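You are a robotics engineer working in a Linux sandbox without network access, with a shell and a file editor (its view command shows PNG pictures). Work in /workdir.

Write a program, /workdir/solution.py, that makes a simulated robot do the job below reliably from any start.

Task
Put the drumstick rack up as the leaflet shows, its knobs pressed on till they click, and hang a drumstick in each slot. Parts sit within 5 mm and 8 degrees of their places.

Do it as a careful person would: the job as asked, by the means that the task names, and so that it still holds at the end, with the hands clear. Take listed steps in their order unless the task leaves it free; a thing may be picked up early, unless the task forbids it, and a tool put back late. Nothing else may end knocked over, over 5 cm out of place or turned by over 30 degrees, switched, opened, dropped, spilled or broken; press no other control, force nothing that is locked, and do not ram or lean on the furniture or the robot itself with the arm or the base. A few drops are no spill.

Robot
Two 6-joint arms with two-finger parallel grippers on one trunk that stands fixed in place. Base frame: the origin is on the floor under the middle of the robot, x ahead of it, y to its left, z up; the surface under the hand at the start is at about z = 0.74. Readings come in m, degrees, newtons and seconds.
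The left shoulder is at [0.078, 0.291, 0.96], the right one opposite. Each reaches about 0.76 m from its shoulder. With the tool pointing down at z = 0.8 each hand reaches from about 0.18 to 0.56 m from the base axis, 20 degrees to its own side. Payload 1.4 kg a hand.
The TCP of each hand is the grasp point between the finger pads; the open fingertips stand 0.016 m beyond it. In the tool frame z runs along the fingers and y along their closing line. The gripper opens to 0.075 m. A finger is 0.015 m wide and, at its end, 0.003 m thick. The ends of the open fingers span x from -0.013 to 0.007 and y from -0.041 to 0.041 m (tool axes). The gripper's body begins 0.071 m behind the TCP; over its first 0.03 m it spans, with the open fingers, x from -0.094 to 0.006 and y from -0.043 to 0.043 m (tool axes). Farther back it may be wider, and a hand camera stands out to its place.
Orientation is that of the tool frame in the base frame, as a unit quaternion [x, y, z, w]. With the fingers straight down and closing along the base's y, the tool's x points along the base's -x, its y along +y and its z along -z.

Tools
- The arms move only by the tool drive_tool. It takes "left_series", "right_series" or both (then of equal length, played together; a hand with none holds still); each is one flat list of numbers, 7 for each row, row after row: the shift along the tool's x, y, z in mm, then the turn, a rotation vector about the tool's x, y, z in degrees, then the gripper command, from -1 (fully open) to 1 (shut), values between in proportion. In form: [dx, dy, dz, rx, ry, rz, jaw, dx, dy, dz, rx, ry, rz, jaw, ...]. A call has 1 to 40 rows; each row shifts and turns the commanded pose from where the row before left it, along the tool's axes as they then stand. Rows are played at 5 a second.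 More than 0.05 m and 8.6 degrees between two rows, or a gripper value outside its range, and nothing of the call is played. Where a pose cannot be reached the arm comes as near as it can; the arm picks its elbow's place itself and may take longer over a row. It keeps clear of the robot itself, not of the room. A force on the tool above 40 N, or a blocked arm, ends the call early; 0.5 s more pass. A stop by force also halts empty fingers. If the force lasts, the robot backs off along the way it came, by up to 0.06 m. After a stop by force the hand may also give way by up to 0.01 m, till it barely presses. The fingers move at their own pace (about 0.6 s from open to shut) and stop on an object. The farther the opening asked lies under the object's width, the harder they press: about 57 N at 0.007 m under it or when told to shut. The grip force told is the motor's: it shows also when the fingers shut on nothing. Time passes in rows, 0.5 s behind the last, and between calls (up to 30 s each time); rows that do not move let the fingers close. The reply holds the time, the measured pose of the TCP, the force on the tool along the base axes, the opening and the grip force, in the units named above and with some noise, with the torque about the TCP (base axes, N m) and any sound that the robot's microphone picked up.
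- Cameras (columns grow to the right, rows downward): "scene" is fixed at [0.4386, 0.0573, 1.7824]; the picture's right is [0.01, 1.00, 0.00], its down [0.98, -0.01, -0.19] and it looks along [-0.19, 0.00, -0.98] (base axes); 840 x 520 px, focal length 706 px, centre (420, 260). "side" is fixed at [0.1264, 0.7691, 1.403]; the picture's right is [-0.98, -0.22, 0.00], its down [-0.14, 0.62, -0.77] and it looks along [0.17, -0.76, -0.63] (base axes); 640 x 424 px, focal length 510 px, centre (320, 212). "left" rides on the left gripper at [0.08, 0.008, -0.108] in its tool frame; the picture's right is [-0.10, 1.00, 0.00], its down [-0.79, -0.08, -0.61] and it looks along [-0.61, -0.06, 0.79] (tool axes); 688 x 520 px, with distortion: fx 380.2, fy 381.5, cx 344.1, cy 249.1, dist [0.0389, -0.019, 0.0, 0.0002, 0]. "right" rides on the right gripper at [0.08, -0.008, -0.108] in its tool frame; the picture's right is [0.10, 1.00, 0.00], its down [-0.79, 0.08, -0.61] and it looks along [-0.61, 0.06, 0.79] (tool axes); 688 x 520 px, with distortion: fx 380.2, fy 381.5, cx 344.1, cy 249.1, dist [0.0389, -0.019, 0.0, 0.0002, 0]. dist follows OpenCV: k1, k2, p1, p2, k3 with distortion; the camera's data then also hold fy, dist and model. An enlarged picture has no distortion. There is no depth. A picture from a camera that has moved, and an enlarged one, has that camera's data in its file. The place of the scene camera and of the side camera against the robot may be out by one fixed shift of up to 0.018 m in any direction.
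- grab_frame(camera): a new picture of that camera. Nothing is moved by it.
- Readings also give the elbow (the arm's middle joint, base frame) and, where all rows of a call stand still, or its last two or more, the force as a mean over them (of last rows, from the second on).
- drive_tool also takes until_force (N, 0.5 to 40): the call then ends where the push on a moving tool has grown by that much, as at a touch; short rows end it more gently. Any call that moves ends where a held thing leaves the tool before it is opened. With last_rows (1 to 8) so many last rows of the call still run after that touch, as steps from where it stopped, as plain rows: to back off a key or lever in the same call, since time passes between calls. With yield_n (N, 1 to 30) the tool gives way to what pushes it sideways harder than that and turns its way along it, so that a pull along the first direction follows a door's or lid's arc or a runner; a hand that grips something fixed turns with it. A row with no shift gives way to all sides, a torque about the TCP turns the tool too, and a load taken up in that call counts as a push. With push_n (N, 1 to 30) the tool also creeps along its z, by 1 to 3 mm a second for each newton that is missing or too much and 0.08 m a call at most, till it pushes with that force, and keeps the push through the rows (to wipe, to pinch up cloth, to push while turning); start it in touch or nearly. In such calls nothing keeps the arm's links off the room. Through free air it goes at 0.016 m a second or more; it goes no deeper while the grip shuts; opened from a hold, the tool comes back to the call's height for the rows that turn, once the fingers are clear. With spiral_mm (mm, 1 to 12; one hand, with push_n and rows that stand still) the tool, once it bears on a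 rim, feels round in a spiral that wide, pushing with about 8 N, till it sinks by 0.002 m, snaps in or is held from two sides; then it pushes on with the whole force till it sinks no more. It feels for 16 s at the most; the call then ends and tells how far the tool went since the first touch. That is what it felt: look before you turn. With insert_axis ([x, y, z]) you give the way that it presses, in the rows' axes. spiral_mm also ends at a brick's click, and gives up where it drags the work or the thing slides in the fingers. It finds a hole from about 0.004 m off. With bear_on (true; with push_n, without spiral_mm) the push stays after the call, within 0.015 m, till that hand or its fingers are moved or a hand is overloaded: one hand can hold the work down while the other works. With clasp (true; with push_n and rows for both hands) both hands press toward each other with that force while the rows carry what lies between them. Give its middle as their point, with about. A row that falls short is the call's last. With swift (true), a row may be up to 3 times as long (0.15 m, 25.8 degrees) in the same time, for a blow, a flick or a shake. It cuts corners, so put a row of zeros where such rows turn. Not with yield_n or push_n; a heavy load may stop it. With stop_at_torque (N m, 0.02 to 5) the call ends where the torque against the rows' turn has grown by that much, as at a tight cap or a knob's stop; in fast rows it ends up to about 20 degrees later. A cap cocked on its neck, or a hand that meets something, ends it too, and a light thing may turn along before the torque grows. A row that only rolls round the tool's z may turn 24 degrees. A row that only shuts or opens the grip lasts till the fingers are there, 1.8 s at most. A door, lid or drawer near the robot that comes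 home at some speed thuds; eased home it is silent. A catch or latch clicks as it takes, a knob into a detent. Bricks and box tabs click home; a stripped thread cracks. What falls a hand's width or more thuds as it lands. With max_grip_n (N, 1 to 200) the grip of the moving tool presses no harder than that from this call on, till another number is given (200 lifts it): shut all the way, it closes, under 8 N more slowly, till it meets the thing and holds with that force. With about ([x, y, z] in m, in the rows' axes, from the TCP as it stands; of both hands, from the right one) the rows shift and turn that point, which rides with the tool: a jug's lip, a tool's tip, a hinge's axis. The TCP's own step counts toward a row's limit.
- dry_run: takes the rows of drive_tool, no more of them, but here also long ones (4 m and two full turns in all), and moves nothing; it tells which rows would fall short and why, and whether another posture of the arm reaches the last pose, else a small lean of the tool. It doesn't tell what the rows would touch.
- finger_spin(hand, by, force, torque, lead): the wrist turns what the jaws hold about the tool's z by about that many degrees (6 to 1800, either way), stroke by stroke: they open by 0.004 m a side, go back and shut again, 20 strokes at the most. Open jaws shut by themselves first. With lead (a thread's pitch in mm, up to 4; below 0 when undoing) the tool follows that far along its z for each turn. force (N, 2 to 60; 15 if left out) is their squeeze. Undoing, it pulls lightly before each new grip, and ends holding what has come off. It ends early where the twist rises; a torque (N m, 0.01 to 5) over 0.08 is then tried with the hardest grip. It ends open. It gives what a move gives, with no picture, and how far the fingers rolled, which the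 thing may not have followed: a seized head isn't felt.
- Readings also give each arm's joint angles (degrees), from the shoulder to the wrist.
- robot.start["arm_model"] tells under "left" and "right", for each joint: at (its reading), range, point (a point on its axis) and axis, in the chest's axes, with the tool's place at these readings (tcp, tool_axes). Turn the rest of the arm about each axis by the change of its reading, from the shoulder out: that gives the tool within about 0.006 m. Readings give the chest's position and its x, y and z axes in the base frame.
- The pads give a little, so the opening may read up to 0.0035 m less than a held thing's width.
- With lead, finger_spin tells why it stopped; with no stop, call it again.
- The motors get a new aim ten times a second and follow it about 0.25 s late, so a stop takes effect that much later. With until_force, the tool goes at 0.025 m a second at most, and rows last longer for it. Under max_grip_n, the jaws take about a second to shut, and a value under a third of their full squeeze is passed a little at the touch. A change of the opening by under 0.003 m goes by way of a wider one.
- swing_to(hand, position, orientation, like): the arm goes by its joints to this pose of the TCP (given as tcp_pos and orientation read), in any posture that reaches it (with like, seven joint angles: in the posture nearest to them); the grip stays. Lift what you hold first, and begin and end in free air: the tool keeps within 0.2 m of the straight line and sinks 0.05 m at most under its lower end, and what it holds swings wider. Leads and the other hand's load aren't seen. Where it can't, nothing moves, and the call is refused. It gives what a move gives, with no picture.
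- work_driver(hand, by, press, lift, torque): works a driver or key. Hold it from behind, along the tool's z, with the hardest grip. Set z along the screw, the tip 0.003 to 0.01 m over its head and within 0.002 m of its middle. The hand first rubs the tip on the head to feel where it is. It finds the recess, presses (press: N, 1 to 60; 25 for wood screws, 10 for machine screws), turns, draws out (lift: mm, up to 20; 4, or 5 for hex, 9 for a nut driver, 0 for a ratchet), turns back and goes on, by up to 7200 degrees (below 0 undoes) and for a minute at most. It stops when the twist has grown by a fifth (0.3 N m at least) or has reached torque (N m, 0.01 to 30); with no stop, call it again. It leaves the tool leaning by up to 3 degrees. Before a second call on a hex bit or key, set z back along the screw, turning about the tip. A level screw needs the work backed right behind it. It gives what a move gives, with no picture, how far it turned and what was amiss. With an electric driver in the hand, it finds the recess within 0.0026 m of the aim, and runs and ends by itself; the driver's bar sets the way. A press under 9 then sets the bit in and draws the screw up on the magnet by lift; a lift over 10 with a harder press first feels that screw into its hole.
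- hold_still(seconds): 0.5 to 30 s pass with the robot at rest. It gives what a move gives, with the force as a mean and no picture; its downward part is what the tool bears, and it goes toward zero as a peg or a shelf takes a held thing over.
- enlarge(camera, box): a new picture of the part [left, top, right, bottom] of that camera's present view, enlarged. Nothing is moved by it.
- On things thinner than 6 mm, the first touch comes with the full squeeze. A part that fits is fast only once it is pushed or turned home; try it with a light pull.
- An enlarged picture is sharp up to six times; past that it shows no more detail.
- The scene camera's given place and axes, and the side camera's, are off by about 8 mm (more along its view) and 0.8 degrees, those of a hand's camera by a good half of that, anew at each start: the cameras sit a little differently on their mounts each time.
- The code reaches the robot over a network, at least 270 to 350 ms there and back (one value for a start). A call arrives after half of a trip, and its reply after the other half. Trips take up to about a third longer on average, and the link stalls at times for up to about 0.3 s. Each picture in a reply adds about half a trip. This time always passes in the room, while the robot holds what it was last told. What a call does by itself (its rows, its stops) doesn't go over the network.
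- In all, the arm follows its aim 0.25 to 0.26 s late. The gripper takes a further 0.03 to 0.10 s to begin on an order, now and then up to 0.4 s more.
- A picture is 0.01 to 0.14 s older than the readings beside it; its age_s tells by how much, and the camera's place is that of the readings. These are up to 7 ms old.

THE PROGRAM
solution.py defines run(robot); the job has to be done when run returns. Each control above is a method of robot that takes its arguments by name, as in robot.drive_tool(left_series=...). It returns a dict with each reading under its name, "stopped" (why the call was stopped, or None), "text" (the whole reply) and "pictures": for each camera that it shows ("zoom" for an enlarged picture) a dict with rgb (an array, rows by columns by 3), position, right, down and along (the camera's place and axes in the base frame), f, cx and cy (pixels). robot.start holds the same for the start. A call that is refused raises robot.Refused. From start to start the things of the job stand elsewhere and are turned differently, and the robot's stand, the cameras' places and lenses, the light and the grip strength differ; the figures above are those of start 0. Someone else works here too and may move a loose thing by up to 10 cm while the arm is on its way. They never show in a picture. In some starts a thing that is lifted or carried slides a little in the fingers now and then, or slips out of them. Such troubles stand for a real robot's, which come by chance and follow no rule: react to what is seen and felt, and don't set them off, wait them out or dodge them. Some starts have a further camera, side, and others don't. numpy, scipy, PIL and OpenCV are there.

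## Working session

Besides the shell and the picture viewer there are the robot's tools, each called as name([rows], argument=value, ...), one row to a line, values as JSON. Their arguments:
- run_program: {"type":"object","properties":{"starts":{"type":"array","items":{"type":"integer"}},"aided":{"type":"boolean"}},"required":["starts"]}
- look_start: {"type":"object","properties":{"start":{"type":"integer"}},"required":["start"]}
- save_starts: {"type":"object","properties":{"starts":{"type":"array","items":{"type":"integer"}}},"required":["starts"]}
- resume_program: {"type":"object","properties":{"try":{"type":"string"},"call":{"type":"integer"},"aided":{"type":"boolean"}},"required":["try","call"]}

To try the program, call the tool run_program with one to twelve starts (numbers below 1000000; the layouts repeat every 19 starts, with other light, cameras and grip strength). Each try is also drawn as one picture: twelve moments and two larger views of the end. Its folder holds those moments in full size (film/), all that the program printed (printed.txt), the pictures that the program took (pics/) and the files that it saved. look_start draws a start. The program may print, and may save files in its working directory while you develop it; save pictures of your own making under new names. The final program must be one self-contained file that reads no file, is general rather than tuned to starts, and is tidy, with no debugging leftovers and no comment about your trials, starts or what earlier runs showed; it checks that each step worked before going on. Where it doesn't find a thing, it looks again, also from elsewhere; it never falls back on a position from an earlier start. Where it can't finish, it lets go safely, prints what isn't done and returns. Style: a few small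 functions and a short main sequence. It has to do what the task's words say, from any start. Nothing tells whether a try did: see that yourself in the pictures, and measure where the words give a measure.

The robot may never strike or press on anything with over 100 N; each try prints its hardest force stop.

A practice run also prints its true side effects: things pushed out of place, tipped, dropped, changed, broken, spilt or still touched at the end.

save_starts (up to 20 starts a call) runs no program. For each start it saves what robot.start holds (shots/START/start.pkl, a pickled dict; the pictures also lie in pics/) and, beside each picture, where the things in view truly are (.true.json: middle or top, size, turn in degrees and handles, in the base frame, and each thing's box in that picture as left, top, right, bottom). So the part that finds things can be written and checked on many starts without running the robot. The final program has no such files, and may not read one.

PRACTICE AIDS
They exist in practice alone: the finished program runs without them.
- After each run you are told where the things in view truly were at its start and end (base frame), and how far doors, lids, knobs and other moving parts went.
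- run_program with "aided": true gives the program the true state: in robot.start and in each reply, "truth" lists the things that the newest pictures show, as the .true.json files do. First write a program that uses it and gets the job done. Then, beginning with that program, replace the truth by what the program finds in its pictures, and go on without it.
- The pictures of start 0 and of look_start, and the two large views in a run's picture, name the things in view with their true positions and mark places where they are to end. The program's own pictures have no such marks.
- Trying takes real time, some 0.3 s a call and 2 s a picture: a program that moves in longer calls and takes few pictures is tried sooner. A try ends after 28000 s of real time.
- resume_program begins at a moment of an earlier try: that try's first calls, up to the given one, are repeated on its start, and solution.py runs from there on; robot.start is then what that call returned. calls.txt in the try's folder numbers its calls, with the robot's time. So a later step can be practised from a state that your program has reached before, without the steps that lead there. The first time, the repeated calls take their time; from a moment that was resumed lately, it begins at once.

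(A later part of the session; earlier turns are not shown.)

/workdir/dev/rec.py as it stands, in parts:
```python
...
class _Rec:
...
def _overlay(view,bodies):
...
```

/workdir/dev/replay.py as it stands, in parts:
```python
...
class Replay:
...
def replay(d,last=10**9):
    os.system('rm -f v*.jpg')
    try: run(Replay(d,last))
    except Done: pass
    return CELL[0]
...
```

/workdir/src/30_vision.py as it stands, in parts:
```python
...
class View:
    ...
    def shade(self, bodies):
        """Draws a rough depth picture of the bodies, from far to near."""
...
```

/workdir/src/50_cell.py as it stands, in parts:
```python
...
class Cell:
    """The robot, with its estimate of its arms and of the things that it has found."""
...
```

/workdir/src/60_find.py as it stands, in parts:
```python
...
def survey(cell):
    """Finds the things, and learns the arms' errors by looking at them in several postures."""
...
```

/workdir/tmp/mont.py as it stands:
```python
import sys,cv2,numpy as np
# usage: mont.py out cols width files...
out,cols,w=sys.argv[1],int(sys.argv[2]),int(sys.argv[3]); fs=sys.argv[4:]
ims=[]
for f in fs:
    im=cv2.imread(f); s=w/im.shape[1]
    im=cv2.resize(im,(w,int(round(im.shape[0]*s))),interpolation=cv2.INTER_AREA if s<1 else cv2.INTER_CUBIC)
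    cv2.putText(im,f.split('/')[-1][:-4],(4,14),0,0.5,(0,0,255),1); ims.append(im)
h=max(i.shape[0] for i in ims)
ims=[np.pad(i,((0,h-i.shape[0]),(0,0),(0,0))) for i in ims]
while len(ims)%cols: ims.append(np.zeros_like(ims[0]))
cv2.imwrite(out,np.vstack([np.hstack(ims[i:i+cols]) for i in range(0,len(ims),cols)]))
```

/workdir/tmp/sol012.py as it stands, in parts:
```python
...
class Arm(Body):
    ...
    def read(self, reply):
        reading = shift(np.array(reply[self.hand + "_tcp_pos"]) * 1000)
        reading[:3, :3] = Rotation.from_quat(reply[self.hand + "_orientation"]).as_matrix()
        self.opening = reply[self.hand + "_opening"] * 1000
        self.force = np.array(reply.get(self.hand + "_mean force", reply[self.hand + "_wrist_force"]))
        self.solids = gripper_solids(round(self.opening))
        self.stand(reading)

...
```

```bash
cd /workdir; cat tmp/off/surv_012_start0.txt | cut -c1-400; echo; cat tmp/off/surv_012_start1.txt | cut -c1-400; echo;  cat tmp/off/surv_009_start1.txt | cut -c1-400; cat dev/off.py
```

```text
[5 6s] bar [(0.9, 273, 20, 761, 'K'), (0.78, 273, 20, 761, ''), (0.59, 273, -33, 761, ''), (0.56, 273, 73, 761, ''), (0.43, 273, 126, 761, '')]
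[5 6s] board [(0.77, 369, 41, 754, ''), (0.56, 369, -12, 754, ''), (0.54, 369, -47, 754, ''), (0.54, 369, 99, 754, '')]
[5 6s] pan [(0.86, 419, 20, 754, 'K'), (0.74, 419, 20, 754, ''), (0.34, 411, 205, 754, ''), (0.32, 411, 271, 754, ''), (0.29, 286, 272, 754, '')]
[5 6s] tray [(0.65, 324, 329, 754, ''), (0.63, 369, 329, 754, ''), (0.49, 259, 329, 754, ''), (0.43, 430, 329, 754, '')]
[9 37s] board [(0.86, 368, 38, 753, 'K'), (0.76, 368, 39, 753, ''), (0.56, 368, 5, 753, ''), (0.53, 368, -48, 753, ''), (0.5, 368, 103, 753, '')]
[9 37s] pan [(0.85, 419, 20, 753, 'K'), (0.74, 419, 19, 753, ''), (0.33, 413, 272, 753, ''), (0.29, 417, 271, 753, ''), (0.25, 295, 270, 753, '')]
[9 37s] tray [(0.66, 322, 324, 753, 'K'), (0.6, 369, 329, 753, ''), (0.4, 427, 329, 753, ''), (0.35, 340, -37, 753, ''), (0.24, 362, -266, 753, '')]
[9 37s] bar [(0.74, 274, 19, 762, 'K'), (0.64, 274, 20, 762, ''), (0.53, 274, -33, 762, ''), (0.49, 274, 72, 762, ''), (0.46, 273, -87, 762, '')]
[9 37s] post [(0.74, 339, -212, 768, ''), (0.69, 344, -277, 768, ''), (0.65, 500, -211, 764, ''), (0.57, 491, -277, 767, ''), (0.44, 235, 267, 759, ''), (0.44, 236, 428, 765, ''), (0.35, 479, -46, 759, '')]
[9 37s] knob [(0.64, 252, -279, 752, ''), (0.51, 252, -280, 769, ''), (0.49, 332, -111, 752, ''), (0.39, 332, -111, 769, ''), (0.38, 262, -283, 763, ''), (0.3, 341, -115, 763, ''), (0.03, 262, 86, 754, '')]
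[9 37s] drumstick [(0.36, 409, 363, 770, ''), (0.33, 465, 295, 770, ''), (0.33, 276, 295, 772, ''), (0.32, 373, 294, 774, ''), (0.3, 327, 364, 771, ''), (0.15, 481, -2, 768, ''), (0.15, 481, -20, 770, ''), (0.12, 482, 145, 770, '')]

[5 6s] bar [(0.86, 222, 66, 756, 'K'), (0.75, 222, 66, 757, ''), (0.73, 222, 118, 755, ''), (0.56, 223, 12, 755, ''), (0.51, 222, 171, 750, '')]
[5 6s] board [(0.56, 317, -150, 748, ''), (0.5, 317, 86, 748, ''), (0.42, 317, 135, 748, ''), (0.42, 317, 30, 748, '')]
[5 6s] pan [(0.88, 367, 67, 748, 'K'), (0.76, 366, 67, 748, ''), (0.58, 366, 111, 748, ''), (0.33, 247, 145, 748, ''), (0.3, 306, 68, 748, '')]
[5 6s] tray [(0.43, 288, 152, 748, ''), (0.41, 316, -341, 748, ''), (0.33, 330, 11, 748, ''), (0.2, 312, -213, 748, '')]
[5 6s] board [(0.69, 317, -150, 748, 'K'), (0.57, 317, -150, 748, ''), (0.51, 317, 86, 748, ''), (0.43, 317, 136, 748, ''), (0.42, 317, 30, 748, '')]
[5 6s] pan [(0.88, 367, 67, 748, 'K'), (0.76, 367, 67, 748, ''), (0.58, 366, 112, 748, ''), (0.34, 247, 145, 748, ''), (0.3, 306, 67, 748, '')]
[5 6s] tray [(0.43, 316, -341, 748, ''), (0.42, 288, 146, 748, ''), (0.4, 288, 11, 748, ''), (0.2, 311, -213, 748, '')]
[5 6s] bar [(0.86, 222, 66, 756, 'K'), (0.73, 222, 118, 755, ''), (0.73, 222, 65, 754, ''), (0.6, 221, 171, 758, ''), (0.58, 222, 12, 757, '')]
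[5 6s] post [(0.77, 287, -230, 766, ''), (0.76, 289, -158, 759, ''), (0.76, 446, -228, 765, ''), (0.63, 447, -162, 762, ''), (0.21, 420, -32, 762, ''), (0.19, 421, 72, 760, ''), (0.18, 420, 217, 762, '')]
[5 6s] knob [(0.71, 243, -307, 749, ''), (0.64, 178, -211, 749, ''), (0.56, 243, -307, 766, ''), (0.49, 178, -211, 766, ''), (0.48, 233, -305, 760, ''), (0.31, 168, -210, 759, ''), (0.12, 221, 207, 749, '')]
[5 6s] drumstick [(0.16, 303, 0, 767, ''), (0.15, 302, 94, 766, ''), (0.14, 441, 140, 765, ''), (0.12, 441, 120, 765, ''), (0.11, 464, 289, 766, ''), (0.11, 441, 176, 766, ''), (0.08, 438, 205, 765, ''), (0.06, 446, -72, 766, '')]

[5 6s] bar [(1.0, 222, 69, 759, 'K'), (0.88, 222, 69, 759, ''), (0.69, 222, 122, 759, ''), (0.64, 223, 15, 759, ''), (0.51, 223, -38, 760, '')]
[5 6s] board [(0.65, 317, 88, 752, ''), (0.58, 318, -193, 752, ''), (0.54, 316, 219, 752, ''), (0.46, 317, 36, 752, '')]
[5 6s] pan [(1.04, 367, 70, 752, 'K'), (0.92, 367, 70, 752, ''), (0.52, 390, 438, 752, ''), (0.36, 365, 248, 752, ''), (0.33, 380, 332, 752, '')]
[5 6s] tray [(0.95, 312, 379, 752, ''), (0.59, 288, 149, 752, ''), (0.31, 319, 14, 752, ''), (0.26, 317, -227, 752, '')]
[5 6s] board [(0.79, 317, 88, 752, 'K'), (0.67, 317, 88, 752, ''), (0.57, 318, -193, 752, ''), (0.54, 316, 218, 752, ''), (0.47, 317, 36, 752, '')]
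[5 6s] pan [(1.04, 367, 70, 752, 'K'), (0.92, 367, 70, 752, ''), (0.53, 390, 438, 752, ''), (0.37, 367, 233, 752, ''), (0.36, 379, 318, 752, '')]
[5 6s] tray [(1.08, 312, 379, 752, 'K'), (0.93, 308, 379, 752, ''), (0.66, 265, 379, 752, ''), (0.59, 288, 149, 752, ''), (0.25, 317, -227, 752, '')]
[5 6s] bar [(1.0, 222, 69, 759, 'K'), (0.89, 222, 69, 759, ''), (0.67, 222, 121, 759, ''), (0.64, 222, 15, 759, ''), (0.57, 222, 175, 759, '')]
[5 6s] post [(0.78, 289, -161, 767, ''), (0.76, 288, -226, 767, ''), (0.69, 448, -160, 767, ''), (0.65, 448, -225, 767, ''), (0.36, 410, 478, 749, ''), (0.31, 351, 475, 771, ''), (0.31, 333, 304, 761, '')]
[5 6s] knob [(0.73, 244, -305, 752, ''), (0.6, 178, -208, 751, ''), (0.54, 244, -305, 769, ''), (0.46, 178, -209, 769, ''), (0.41, 254, -304, 762, ''), (0.27, 169, -208, 762, ''), (0.12, 366, 311, 751, '')]
[5 6s] drumstick [(0.87, 273, 413, 768, ''), (0.8, 354, 414, 769, ''), (0.69, 320, 345, 768, ''), (0.68, 410, 345, 770, ''), (0.44, 371, 250, 774, ''), (0.41, 268, 252, 766, ''), (0.09, 440, 120, 769, ''), (0.09, 458, 91, 769, '')]
# offline helper: load the dev build without running it, in tmp/off
import sys,os,pickle,time;os.environ['OMP_NUM_THREADS']=os.environ['OPENBLAS_NUM_THREADS']='1';sys.path.insert(0,'/workdir/dev')
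from load import load,pic,mont
os.makedirs('/workdir/tmp/off',exist_ok=True);os.chdir('/workdir/tmp/off')
exec(compile(open('/workdir/solution.py').read(),'/workdir/solution.py','exec'))
_LOG=sys.stdout;cv2.setNumThreads(1)
class Still:
    Refused=Exception
    def __init__(s,i): s.start=pickle.load(open(f'/workdir/shots/{i}/start.pkl','rb'))
    def grab_frame(s,camera): _N[0]+=1; return s.start
```

View /workdir/start0/pics/000_scene.png

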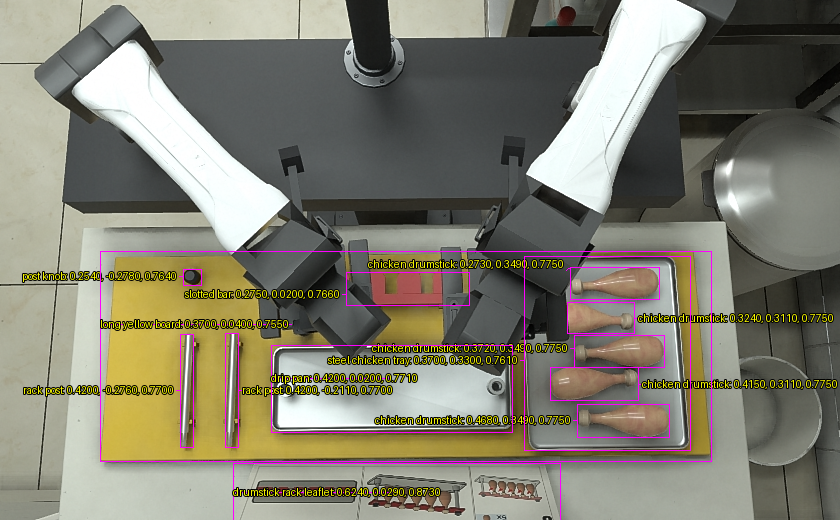

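```bash
cd /workdir; cat > tmp/surv2.py <<'E'
import sys;A=sys.argv[1:];__name__='x'
exec(open('/workdir/dev/replay.py').read())
d=A[0];os.system('rm -f v*.jpg s*.jpg')
_s=search;K=[0]
def search(cell,views,kinds,margin=10):
    _s(cell,views,kinds,margin)
    for v in views:
        v.shade(cell.things);K[0]+=1;cv2.imwrite('s%02d.jpg'%K[0],_overlay(v,cell.things+[cell.pedestal])[...,::-1])
r=Replay(d);c=Cell(_Rec(r))
print([(x[0],x[1],x[2].get('camera')) for x in r.R[:26]])
try: survey(c)
except Done: pass
E
python tmp/surv2.py 012_start0 | cut -c1-300; cd tmp/off; ls s*.jpg v*.jpg; python ../mont.py ../m.jpg 3 640 s0[1-8].jpg
```

```text
[('start', 0, None), ('drive_tool', 1, None), ('drive_tool', 2, None), ('grab_frame', 3, 'scene'), ('grab_frame', 4, 'left'), ('grab_frame', 5, 'right'), ('drive_tool', 6, None), ('grab_frame', 7, 'left'), ('drive_tool', 8, None), ('grab_frame', 9, 'right'), ('drive_tool', 10, None), ('grab_frame', 
[5 6s]   study ['scene'] bar:0.95 pan:0.94 L[0.0, 0.0, 0.0] R[0.0, 0.0, 0.0] 0.2s
[5 6s]   study ['scene', 'left', 'right'] bar:0.75 pan:0.77 L[-4.0, 5.4, 2.1] R[-1.1, 2.6, 5.6] 0.3s
[5 6s] bar [(0.9, 273, 20, 761, 'K'), (0.78, 273, 20, 761, ''), (0.59, 273, -33, 761, ''), (0.56, 273, 73, 761, ''), (0.43, 273, 126, 761, '')]
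[5 6s] board [(0.77, 369, 41, 754, ''), (0.56, 369, -12, 754, ''), (0.54, 369, -47, 754, ''), (0.54, 369, 99, 754, '')]
[5 6s] pan [(0.86, 419, 20, 754, 'K'), (0.74, 419, 20, 754, ''), (0.34, 411, 205, 754, ''), (0.32, 411, 271, 754, ''), (0.29, 286, 272, 754, '')]
[5 6s] tray [(0.65, 324, 329, 754, ''), (0.63, 369, 329, 754, ''), (0.49, 259, 329, 754, ''), (0.43, 430, 329, 754, '')]
[7 31s]   study ['left'] bar:0.17 boar:0.43 pan:0.43 tray:0.20 L[-17.7, 7.7, 16.5] R[0.1, -0.6, -0.2] 0.1s
[9 37s]   study ['right'] bar:0.80 boar:0.74 pan:0.90 tray:0.55 L[-1.8, -0.4, 0.9] R[6.9, -2.3, -2.6] 0.2s
[9 37s] board [(0.86, 368, 38, 753, 'K'), (0.76, 368, 39, 753, ''), (0.56, 368, 5, 753, ''), (0.53, 368, -48, 753, ''), (0.5, 368, 103, 753, '')]
[9 37s] pan [(0.85, 419, 20, 753, 'K'), (0.74, 419, 19, 753, ''), (0.33, 413, 272, 753, ''), (0.29, 417, 271, 753, ''), (0.25, 295, 270, 753, '')]
[9 37s] tray [(0.66, 322, 324, 753, 'K'), (0.6, 369, 329, 753, ''), (0.4, 427, 329, 753, ''), (0.35, 340, -37, 753, ''), (0.24, 362, -266, 753, '')]
[9 37s] bar [(0.74, 274, 19, 762, 'K'), (0.64, 274, 20, 762, ''), (0.53, 274, -33, 762, ''), (0.49, 274, 72, 762, ''), (0.46, 273, -87, 762, '')]
[9 37s] post [(0.74, 339, -212, 768, ''), (0.69, 344, -277, 768, ''), (0.65, 500, -211, 764, ''), (0.57, 491, -277, 767, ''), (0.44, 235, 267, 759, ''), (0.44, 236, 428, 765, ''), (0.35, 479, -46, 759, '')]
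[9 37s] knob [(0.64, 252, -279, 752, ''), (0.51, 252, -280, 769, ''), (0.49, 332, -111, 752, ''), (0.39, 332, -111, 769, ''), (0.38, 262, -283, 763, ''), (0.3, 341, -115, 763, ''), (0.03, 262, 86, 754, '')]
[9 37s] drumstick [(0.36, 409, 363, 770, ''), (0.33, 465, 295, 770, ''), (0.33, 276, 295, 772, ''), (0.32, 373, 294, 774, ''), (0.3, 327, 364, 771, ''), (0.15, 481, -2, 768, ''), (0.15, 481, -20, 770, ''), (0.12, 482, 145, 770, '')]
[11 71s]   study ['right'] boar:0.61 pan:0.90 tray:0.68 bar:0.86 post:0.81 L[-1.5, -0.3, 0.8] R[2.6, 0.5, 0.7] 0.2s
[13 75s]   study ['left'] boar:0.19 pan:0.33 tray:0.20 L[0.0, 0.0, 0.0] R[0.0, 0.0, 0.0] 0.1s
[15 81s]   study ['right'] boar:0.92 pan:0.92 post:0.91 post:0.88 knob:0.56 L[-0.1, -0.0, -0.1] R[-0.2, 1.7, 0.2] 0.2s
[15 81s]      err post[1.2, -2.0, -2.5] knob[-1.8, -1.9, -1.1]
[17 85s]   study ['left'] boar:0.53 pan:0.60 tray:0.17 bar:0.09 L[-12.1, -0.3, -8.9] R[-0.2, -0.1, -0.8] 0.1s
s01.jpg
s02.jpg
s03.jpg
s04.jpg
s05.jpg
s06.jpg
s07.jpg
s08.jpg
v003.jpg
v004.jpg
v005.jpg
v007.jpg
v009.jpg
v011.jpg
v013.jpg
v015.jpg
v017.jpg
```

View /workdir/tmp/m.jpg

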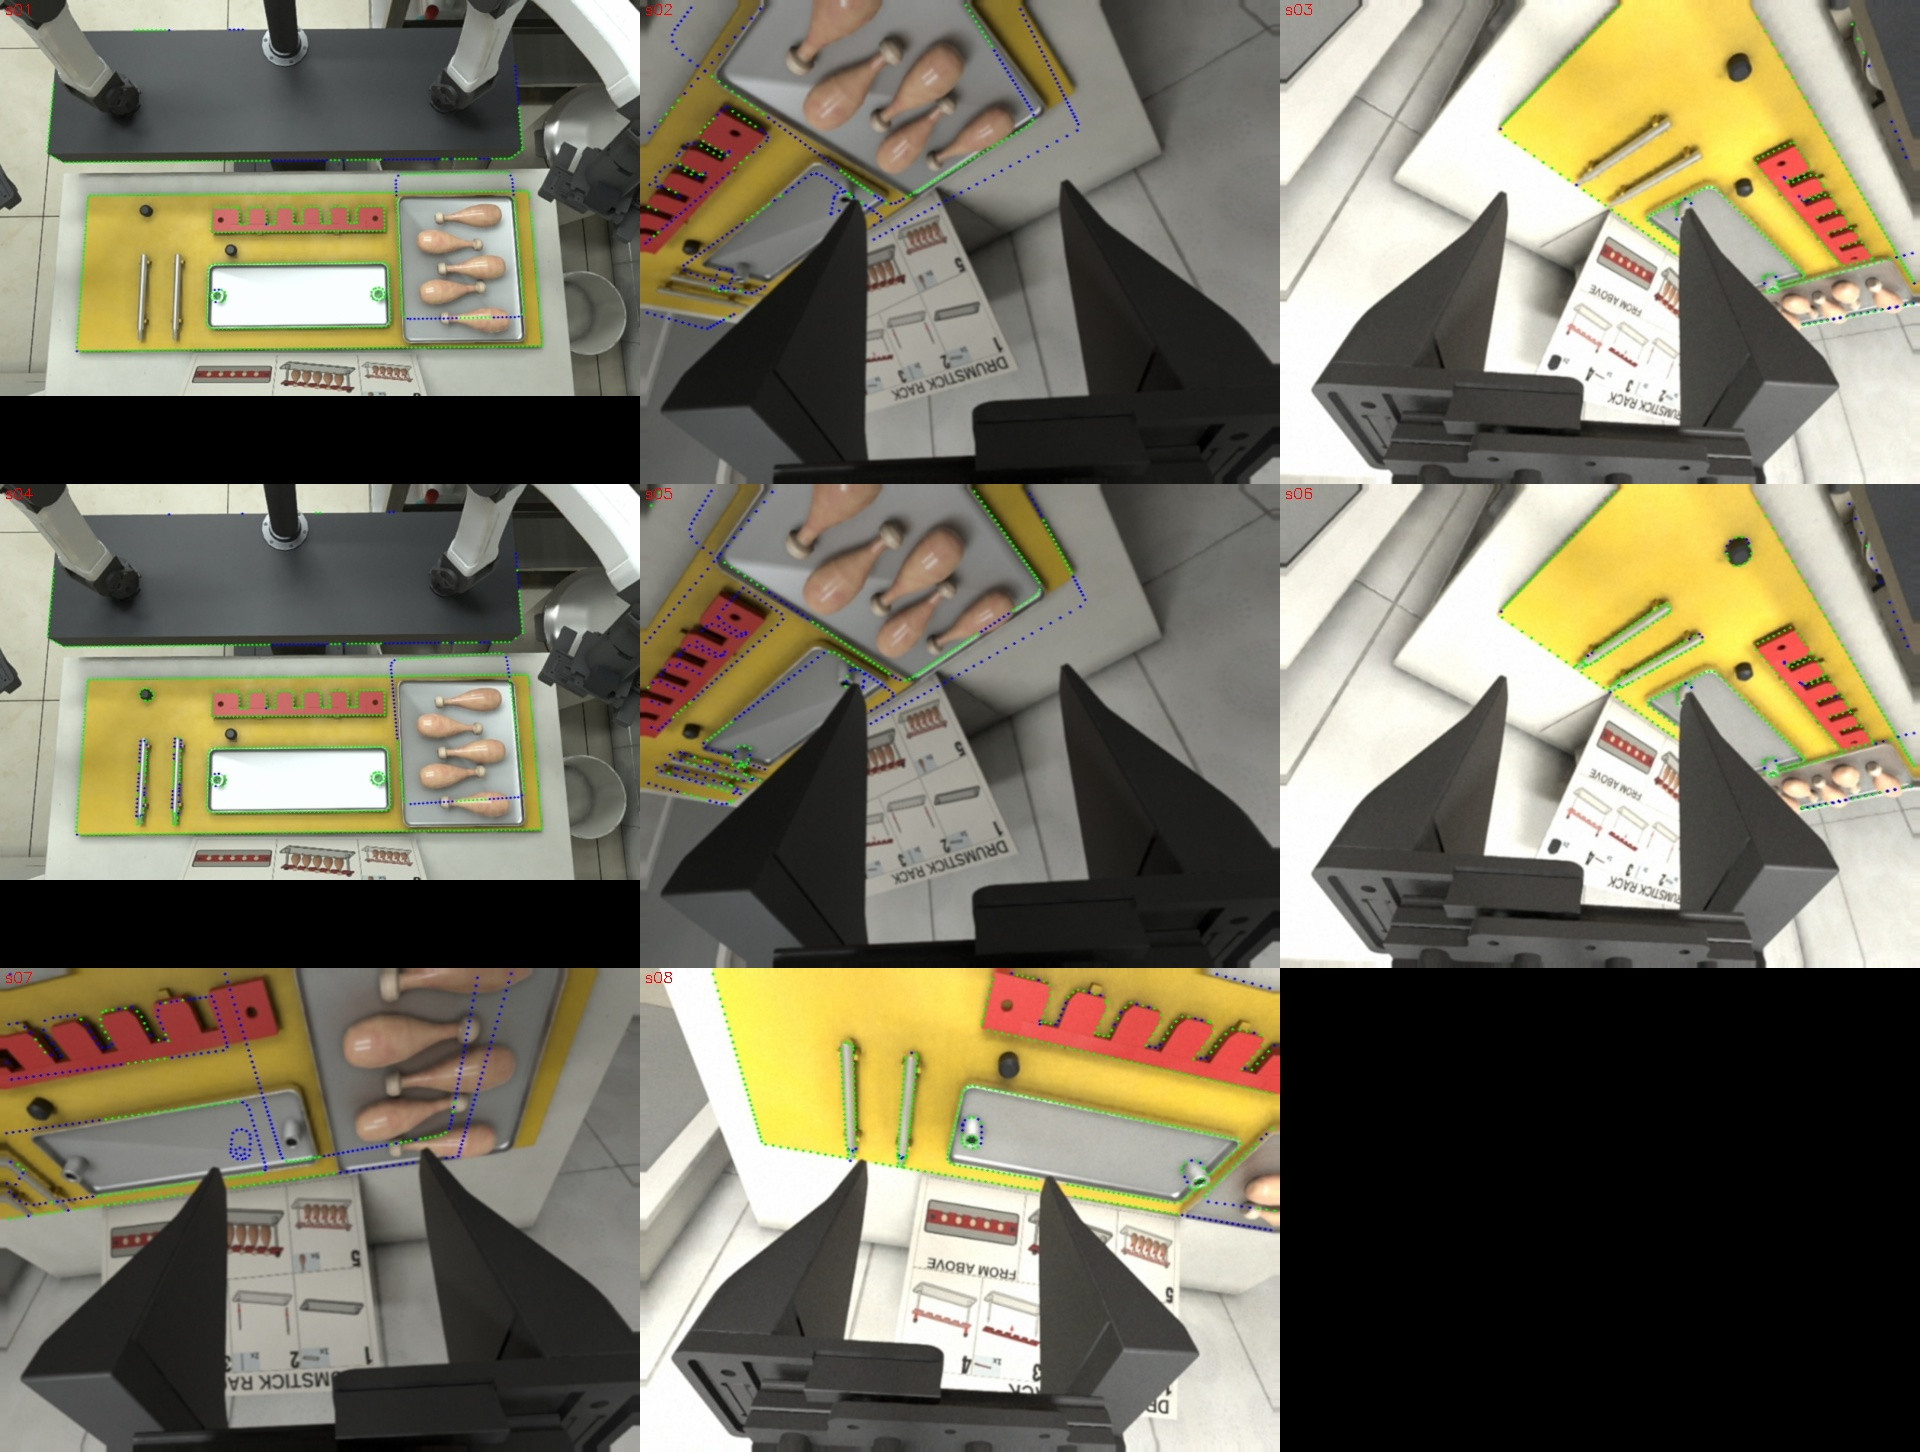

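```bash
cd /workdir; python tmp/mont.py tmp/m.jpg 3 640 runs/012_start16/v00[345].jpg runs/012_start1/v00[345].jpg runs/012_start2/v00[345].jpg; cat dev/bench.py dev/ds.py; ls runs
```

```text
exec(open('/workdir/dev/ds.py').read())
DOUBT={'own':(4,.3,4,1,7,1),'helper':(3,3,3,1.2,1.2,1.2),'seated':(1.5,1.5,1.5,1,1,1),'loose':(6,6,4,2,2,3)}
def miss(v,b,true):
    P_,px,n,d=v.contour(Body(b.kind,true),b.solids[0]);Q=v.contour(b,b.solids[0],1)[1]
    if not len(Q) or not len(px): return 99
    return float(np.percentile(cKDTree(Q).query(px)[0]*d/v.f,80))
def trial(o,i,r,rng,doubt=None,scale=1):
    v,L,T=mk(o);b=T[i];true=b.pose;doubt=np.array(doubt or DOUBT[r],float)
    base=next(l.pose for l,h in zip(L[1:3],('left','right')) if h==o['cam']) if r=='own' else shift(b.middle())
    m=Body('m',nudged(np.eye(4),scale*rng.normal(0,doubt)),Body('b',base));b.parent=m;b.state=inv(base)@true
    v.shade(L+[t for t in T if t is not b]);t=time.time()
    s=align([v],[b],doubt,m);return miss(v,b,true),s,time.time()-t,v,b
def bench(kind,r,n=60,show=None,rep=1):
    C=[c for c in cases(kind,r) if c[0]['things'][c[1]][3]>.45];rng=np.random.default_rng(1);C=[C[k] for k in rng.permutation(len(C))[:n]]*rep;R=[]
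    for o,i in C:
        e,s,t,v,b=trial(o,i,r,rng);R.append((e,s,t))
        if e>1.5 and show is not None: show.append(crop(v,[b],'%s %d e%.1f m%.2f'%(o['run'][2:],o['n'],e,s)))
    e,s,t=np.array(R).T;ok=e<1.5
    print('%-9s %-6s n %3d bad %2d med %.2f | match ok %s bad %s | %.2fs'%(kind,r,len(e),(~ok).sum(),np.median(e),np.percentile(s[ok],[2,10,50]).round(2),np.sort(s[~ok])[::-1][:6].round(2),t.mean()),flush=True)
ALL=[('post',r) for r in DOUBT]+[('bar','helper'),('bar','own'),('knob','helper'),('knob','own'),('knob','loose'),('drumstick','helper'),('drumstick','own'),('drumstick','loose')]
def cam_bench(n=80,doubt=(10,10,10,3,3,3),show=None):
    rng=np.random.default_rng(2);C=[o for o in DS if o['n']<20 and o['cam']!='scene' and sum(t[3]*t[4] for t in o['things'] if t[0] in LANDMARKS)>150][:n];R=[]
    for o in C:
        v,L,T=mk(o);true=v.camera.state;pts=np.vstack([v.contour(b,b.solids[0])[0] for b in T]);px=v.project(pts)[0]
        v.shade(L[1:]);v.backdrop=v.depths
        v.camera.state=nudged(true,rng.normal(0,doubt));v.shade(T);t=time.time();B=[b for b in T if b.kind in LANDMARKS]
        s=align([v],B,doubt,v.camera);e=np.percentile(norm(v.project(pts)[0]-px,axis=1),80);R.append((e,s,time.time()-t))
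        if e>4 and show is not None: show.append(crop(v,B,'%s %d e%.1f m%.2f'%(o['run'][2:],o['n'],e,s),around=B))
    e,s,t=np.array(R).T;ok=e<4
    print('camera n %3d bad %2d med %.2f | match ok %s bad %s | %.2fs'%(len(e),(~ok).sum(),np.median(e),np.percentile(s[ok],[2,10,50]).round(2),np.sort(s[~ok])[::-1][:6].round(2),t.mean()),flush=True)
def sep(kind,r,n=50):
    C=[c for c in cases(kind,r,40,360) if c[0]['things'][c[1]][3]>.25];rng=np.random.default_rng(1);R=[]
    for o,i in [C[k] for k in rng.permutation(len(C))[:n]]:
        e,s,_,v,b=trial(o,i,r,rng);m=b.parent;m.state=np.eye(4);side=unit(np.cross(b.axis,b.point()-v.camera.point()))
        m.parent.state=shift(side*rng.choice([-1,1])*(75 if kind=='bar' else 36))@m.parent.state
        R.append((e,s,align([v],[b],DOUBT[r],m)))
    e,s,f=np.array(R).T;print('  %-9s %-6s bad %d/%d true %s false %s'%(kind,r,(e>1.5).sum(),len(e),np.percentile(s,[3,15,50]).round(2),np.percentile(f,[50,85,97]).round(2)),flush=True)
import sys,os,glob;os.environ['OMP_NUM_THREADS']=os.environ['OPENBLAS_NUM_THREADS']='1'
exec(open('/workdir/dev/off.py').read().replace('/workdir/solution.py',os.environ.get('SOL','/workdir/solution.py')))
cv2.setNumThreads(1)
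DS=[o for f in sorted(glob.glob('/workdir/tmp/ds/*.pkl')) for o in pickle.load(open(f,'rb'))]
def mk(o):
    v=object.__new__(View);v.camera=Body('camera',o['pose']);v.f=o['f'];v.centre=o['centre'];v.rgb=np.float32(cv2.imdecode(o['rgb'],1));v.size=np.array(v.rgb.shape[1::-1])
    v.depths=v.backdrop=np.full(v.rgb.shape[:2],1e5,np.float32)
    L=[Body(k,p) for k,p,_ in o['limbs']]
    for b,(k,_,op) in zip(L,o['limbs']):
        if k=='gripper': b.solids=gripper_solids(round(op))
    return v,L,[Body(t[0],t[1]) for t in o['things']]
def role(o,i):
    k,p,h=o['things'][i][:3]
    return 'own' if h==o['cam'] else 'helper' if h!='free' else 'seated' if p[2,3]>800 or k=='post' and p[2,2]>.9 else 'loose'
def cases(kind,r,least=25,far=480):
    return [(o,i) for o in DS for i,t in enumerate(o['things']) if t[0]==kind and t[4]>=least and o['cam']!='scene' and role(o,i)==r and norm(t[1][:3,3]-o['pose'][:3,3])<far]
def crop(v,bodies,txt='',S=230,around=None):
    im=_overlay(v,bodies);px=np.vstack([v.contour(b,b.solids[0])[1] for b in around or bodies[:1]]+[v.size[None]/2][:0])
    if not len(px): px=v.size[None]/2
    c=(px.min(0)+px.max(0))/2;h=max(np.ptp(px,axis=0).max()*.6,50)
    im=cv2.warpAffine(cv2.GaussianBlur(im,(0,0),max(.3,h/S*.7)),np.array([[S/2/h,0,S/2-c[0]*S/2/h],[0,S/2/h,S/2-c[1]*S/2/h]]),(S,S))
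    cv2.putText(im,txt,(2,12),0,.4,(255,0,255),1);return im
002_start10
003_start10
003_start5
004_start0
005_start10
005_start5
006_start3
006_start5
007_start0
007_start14
007_start16
007_start2
007_start5
007_start8
008_start0
008_start16
009_start1
009_start12
009_start16
009_start4
010_start0
010_start4
011_start0
011_start12
011_start2
011_start4
012_start0
012_start1
012_start12
012_start16
012_start2
012_start6
```

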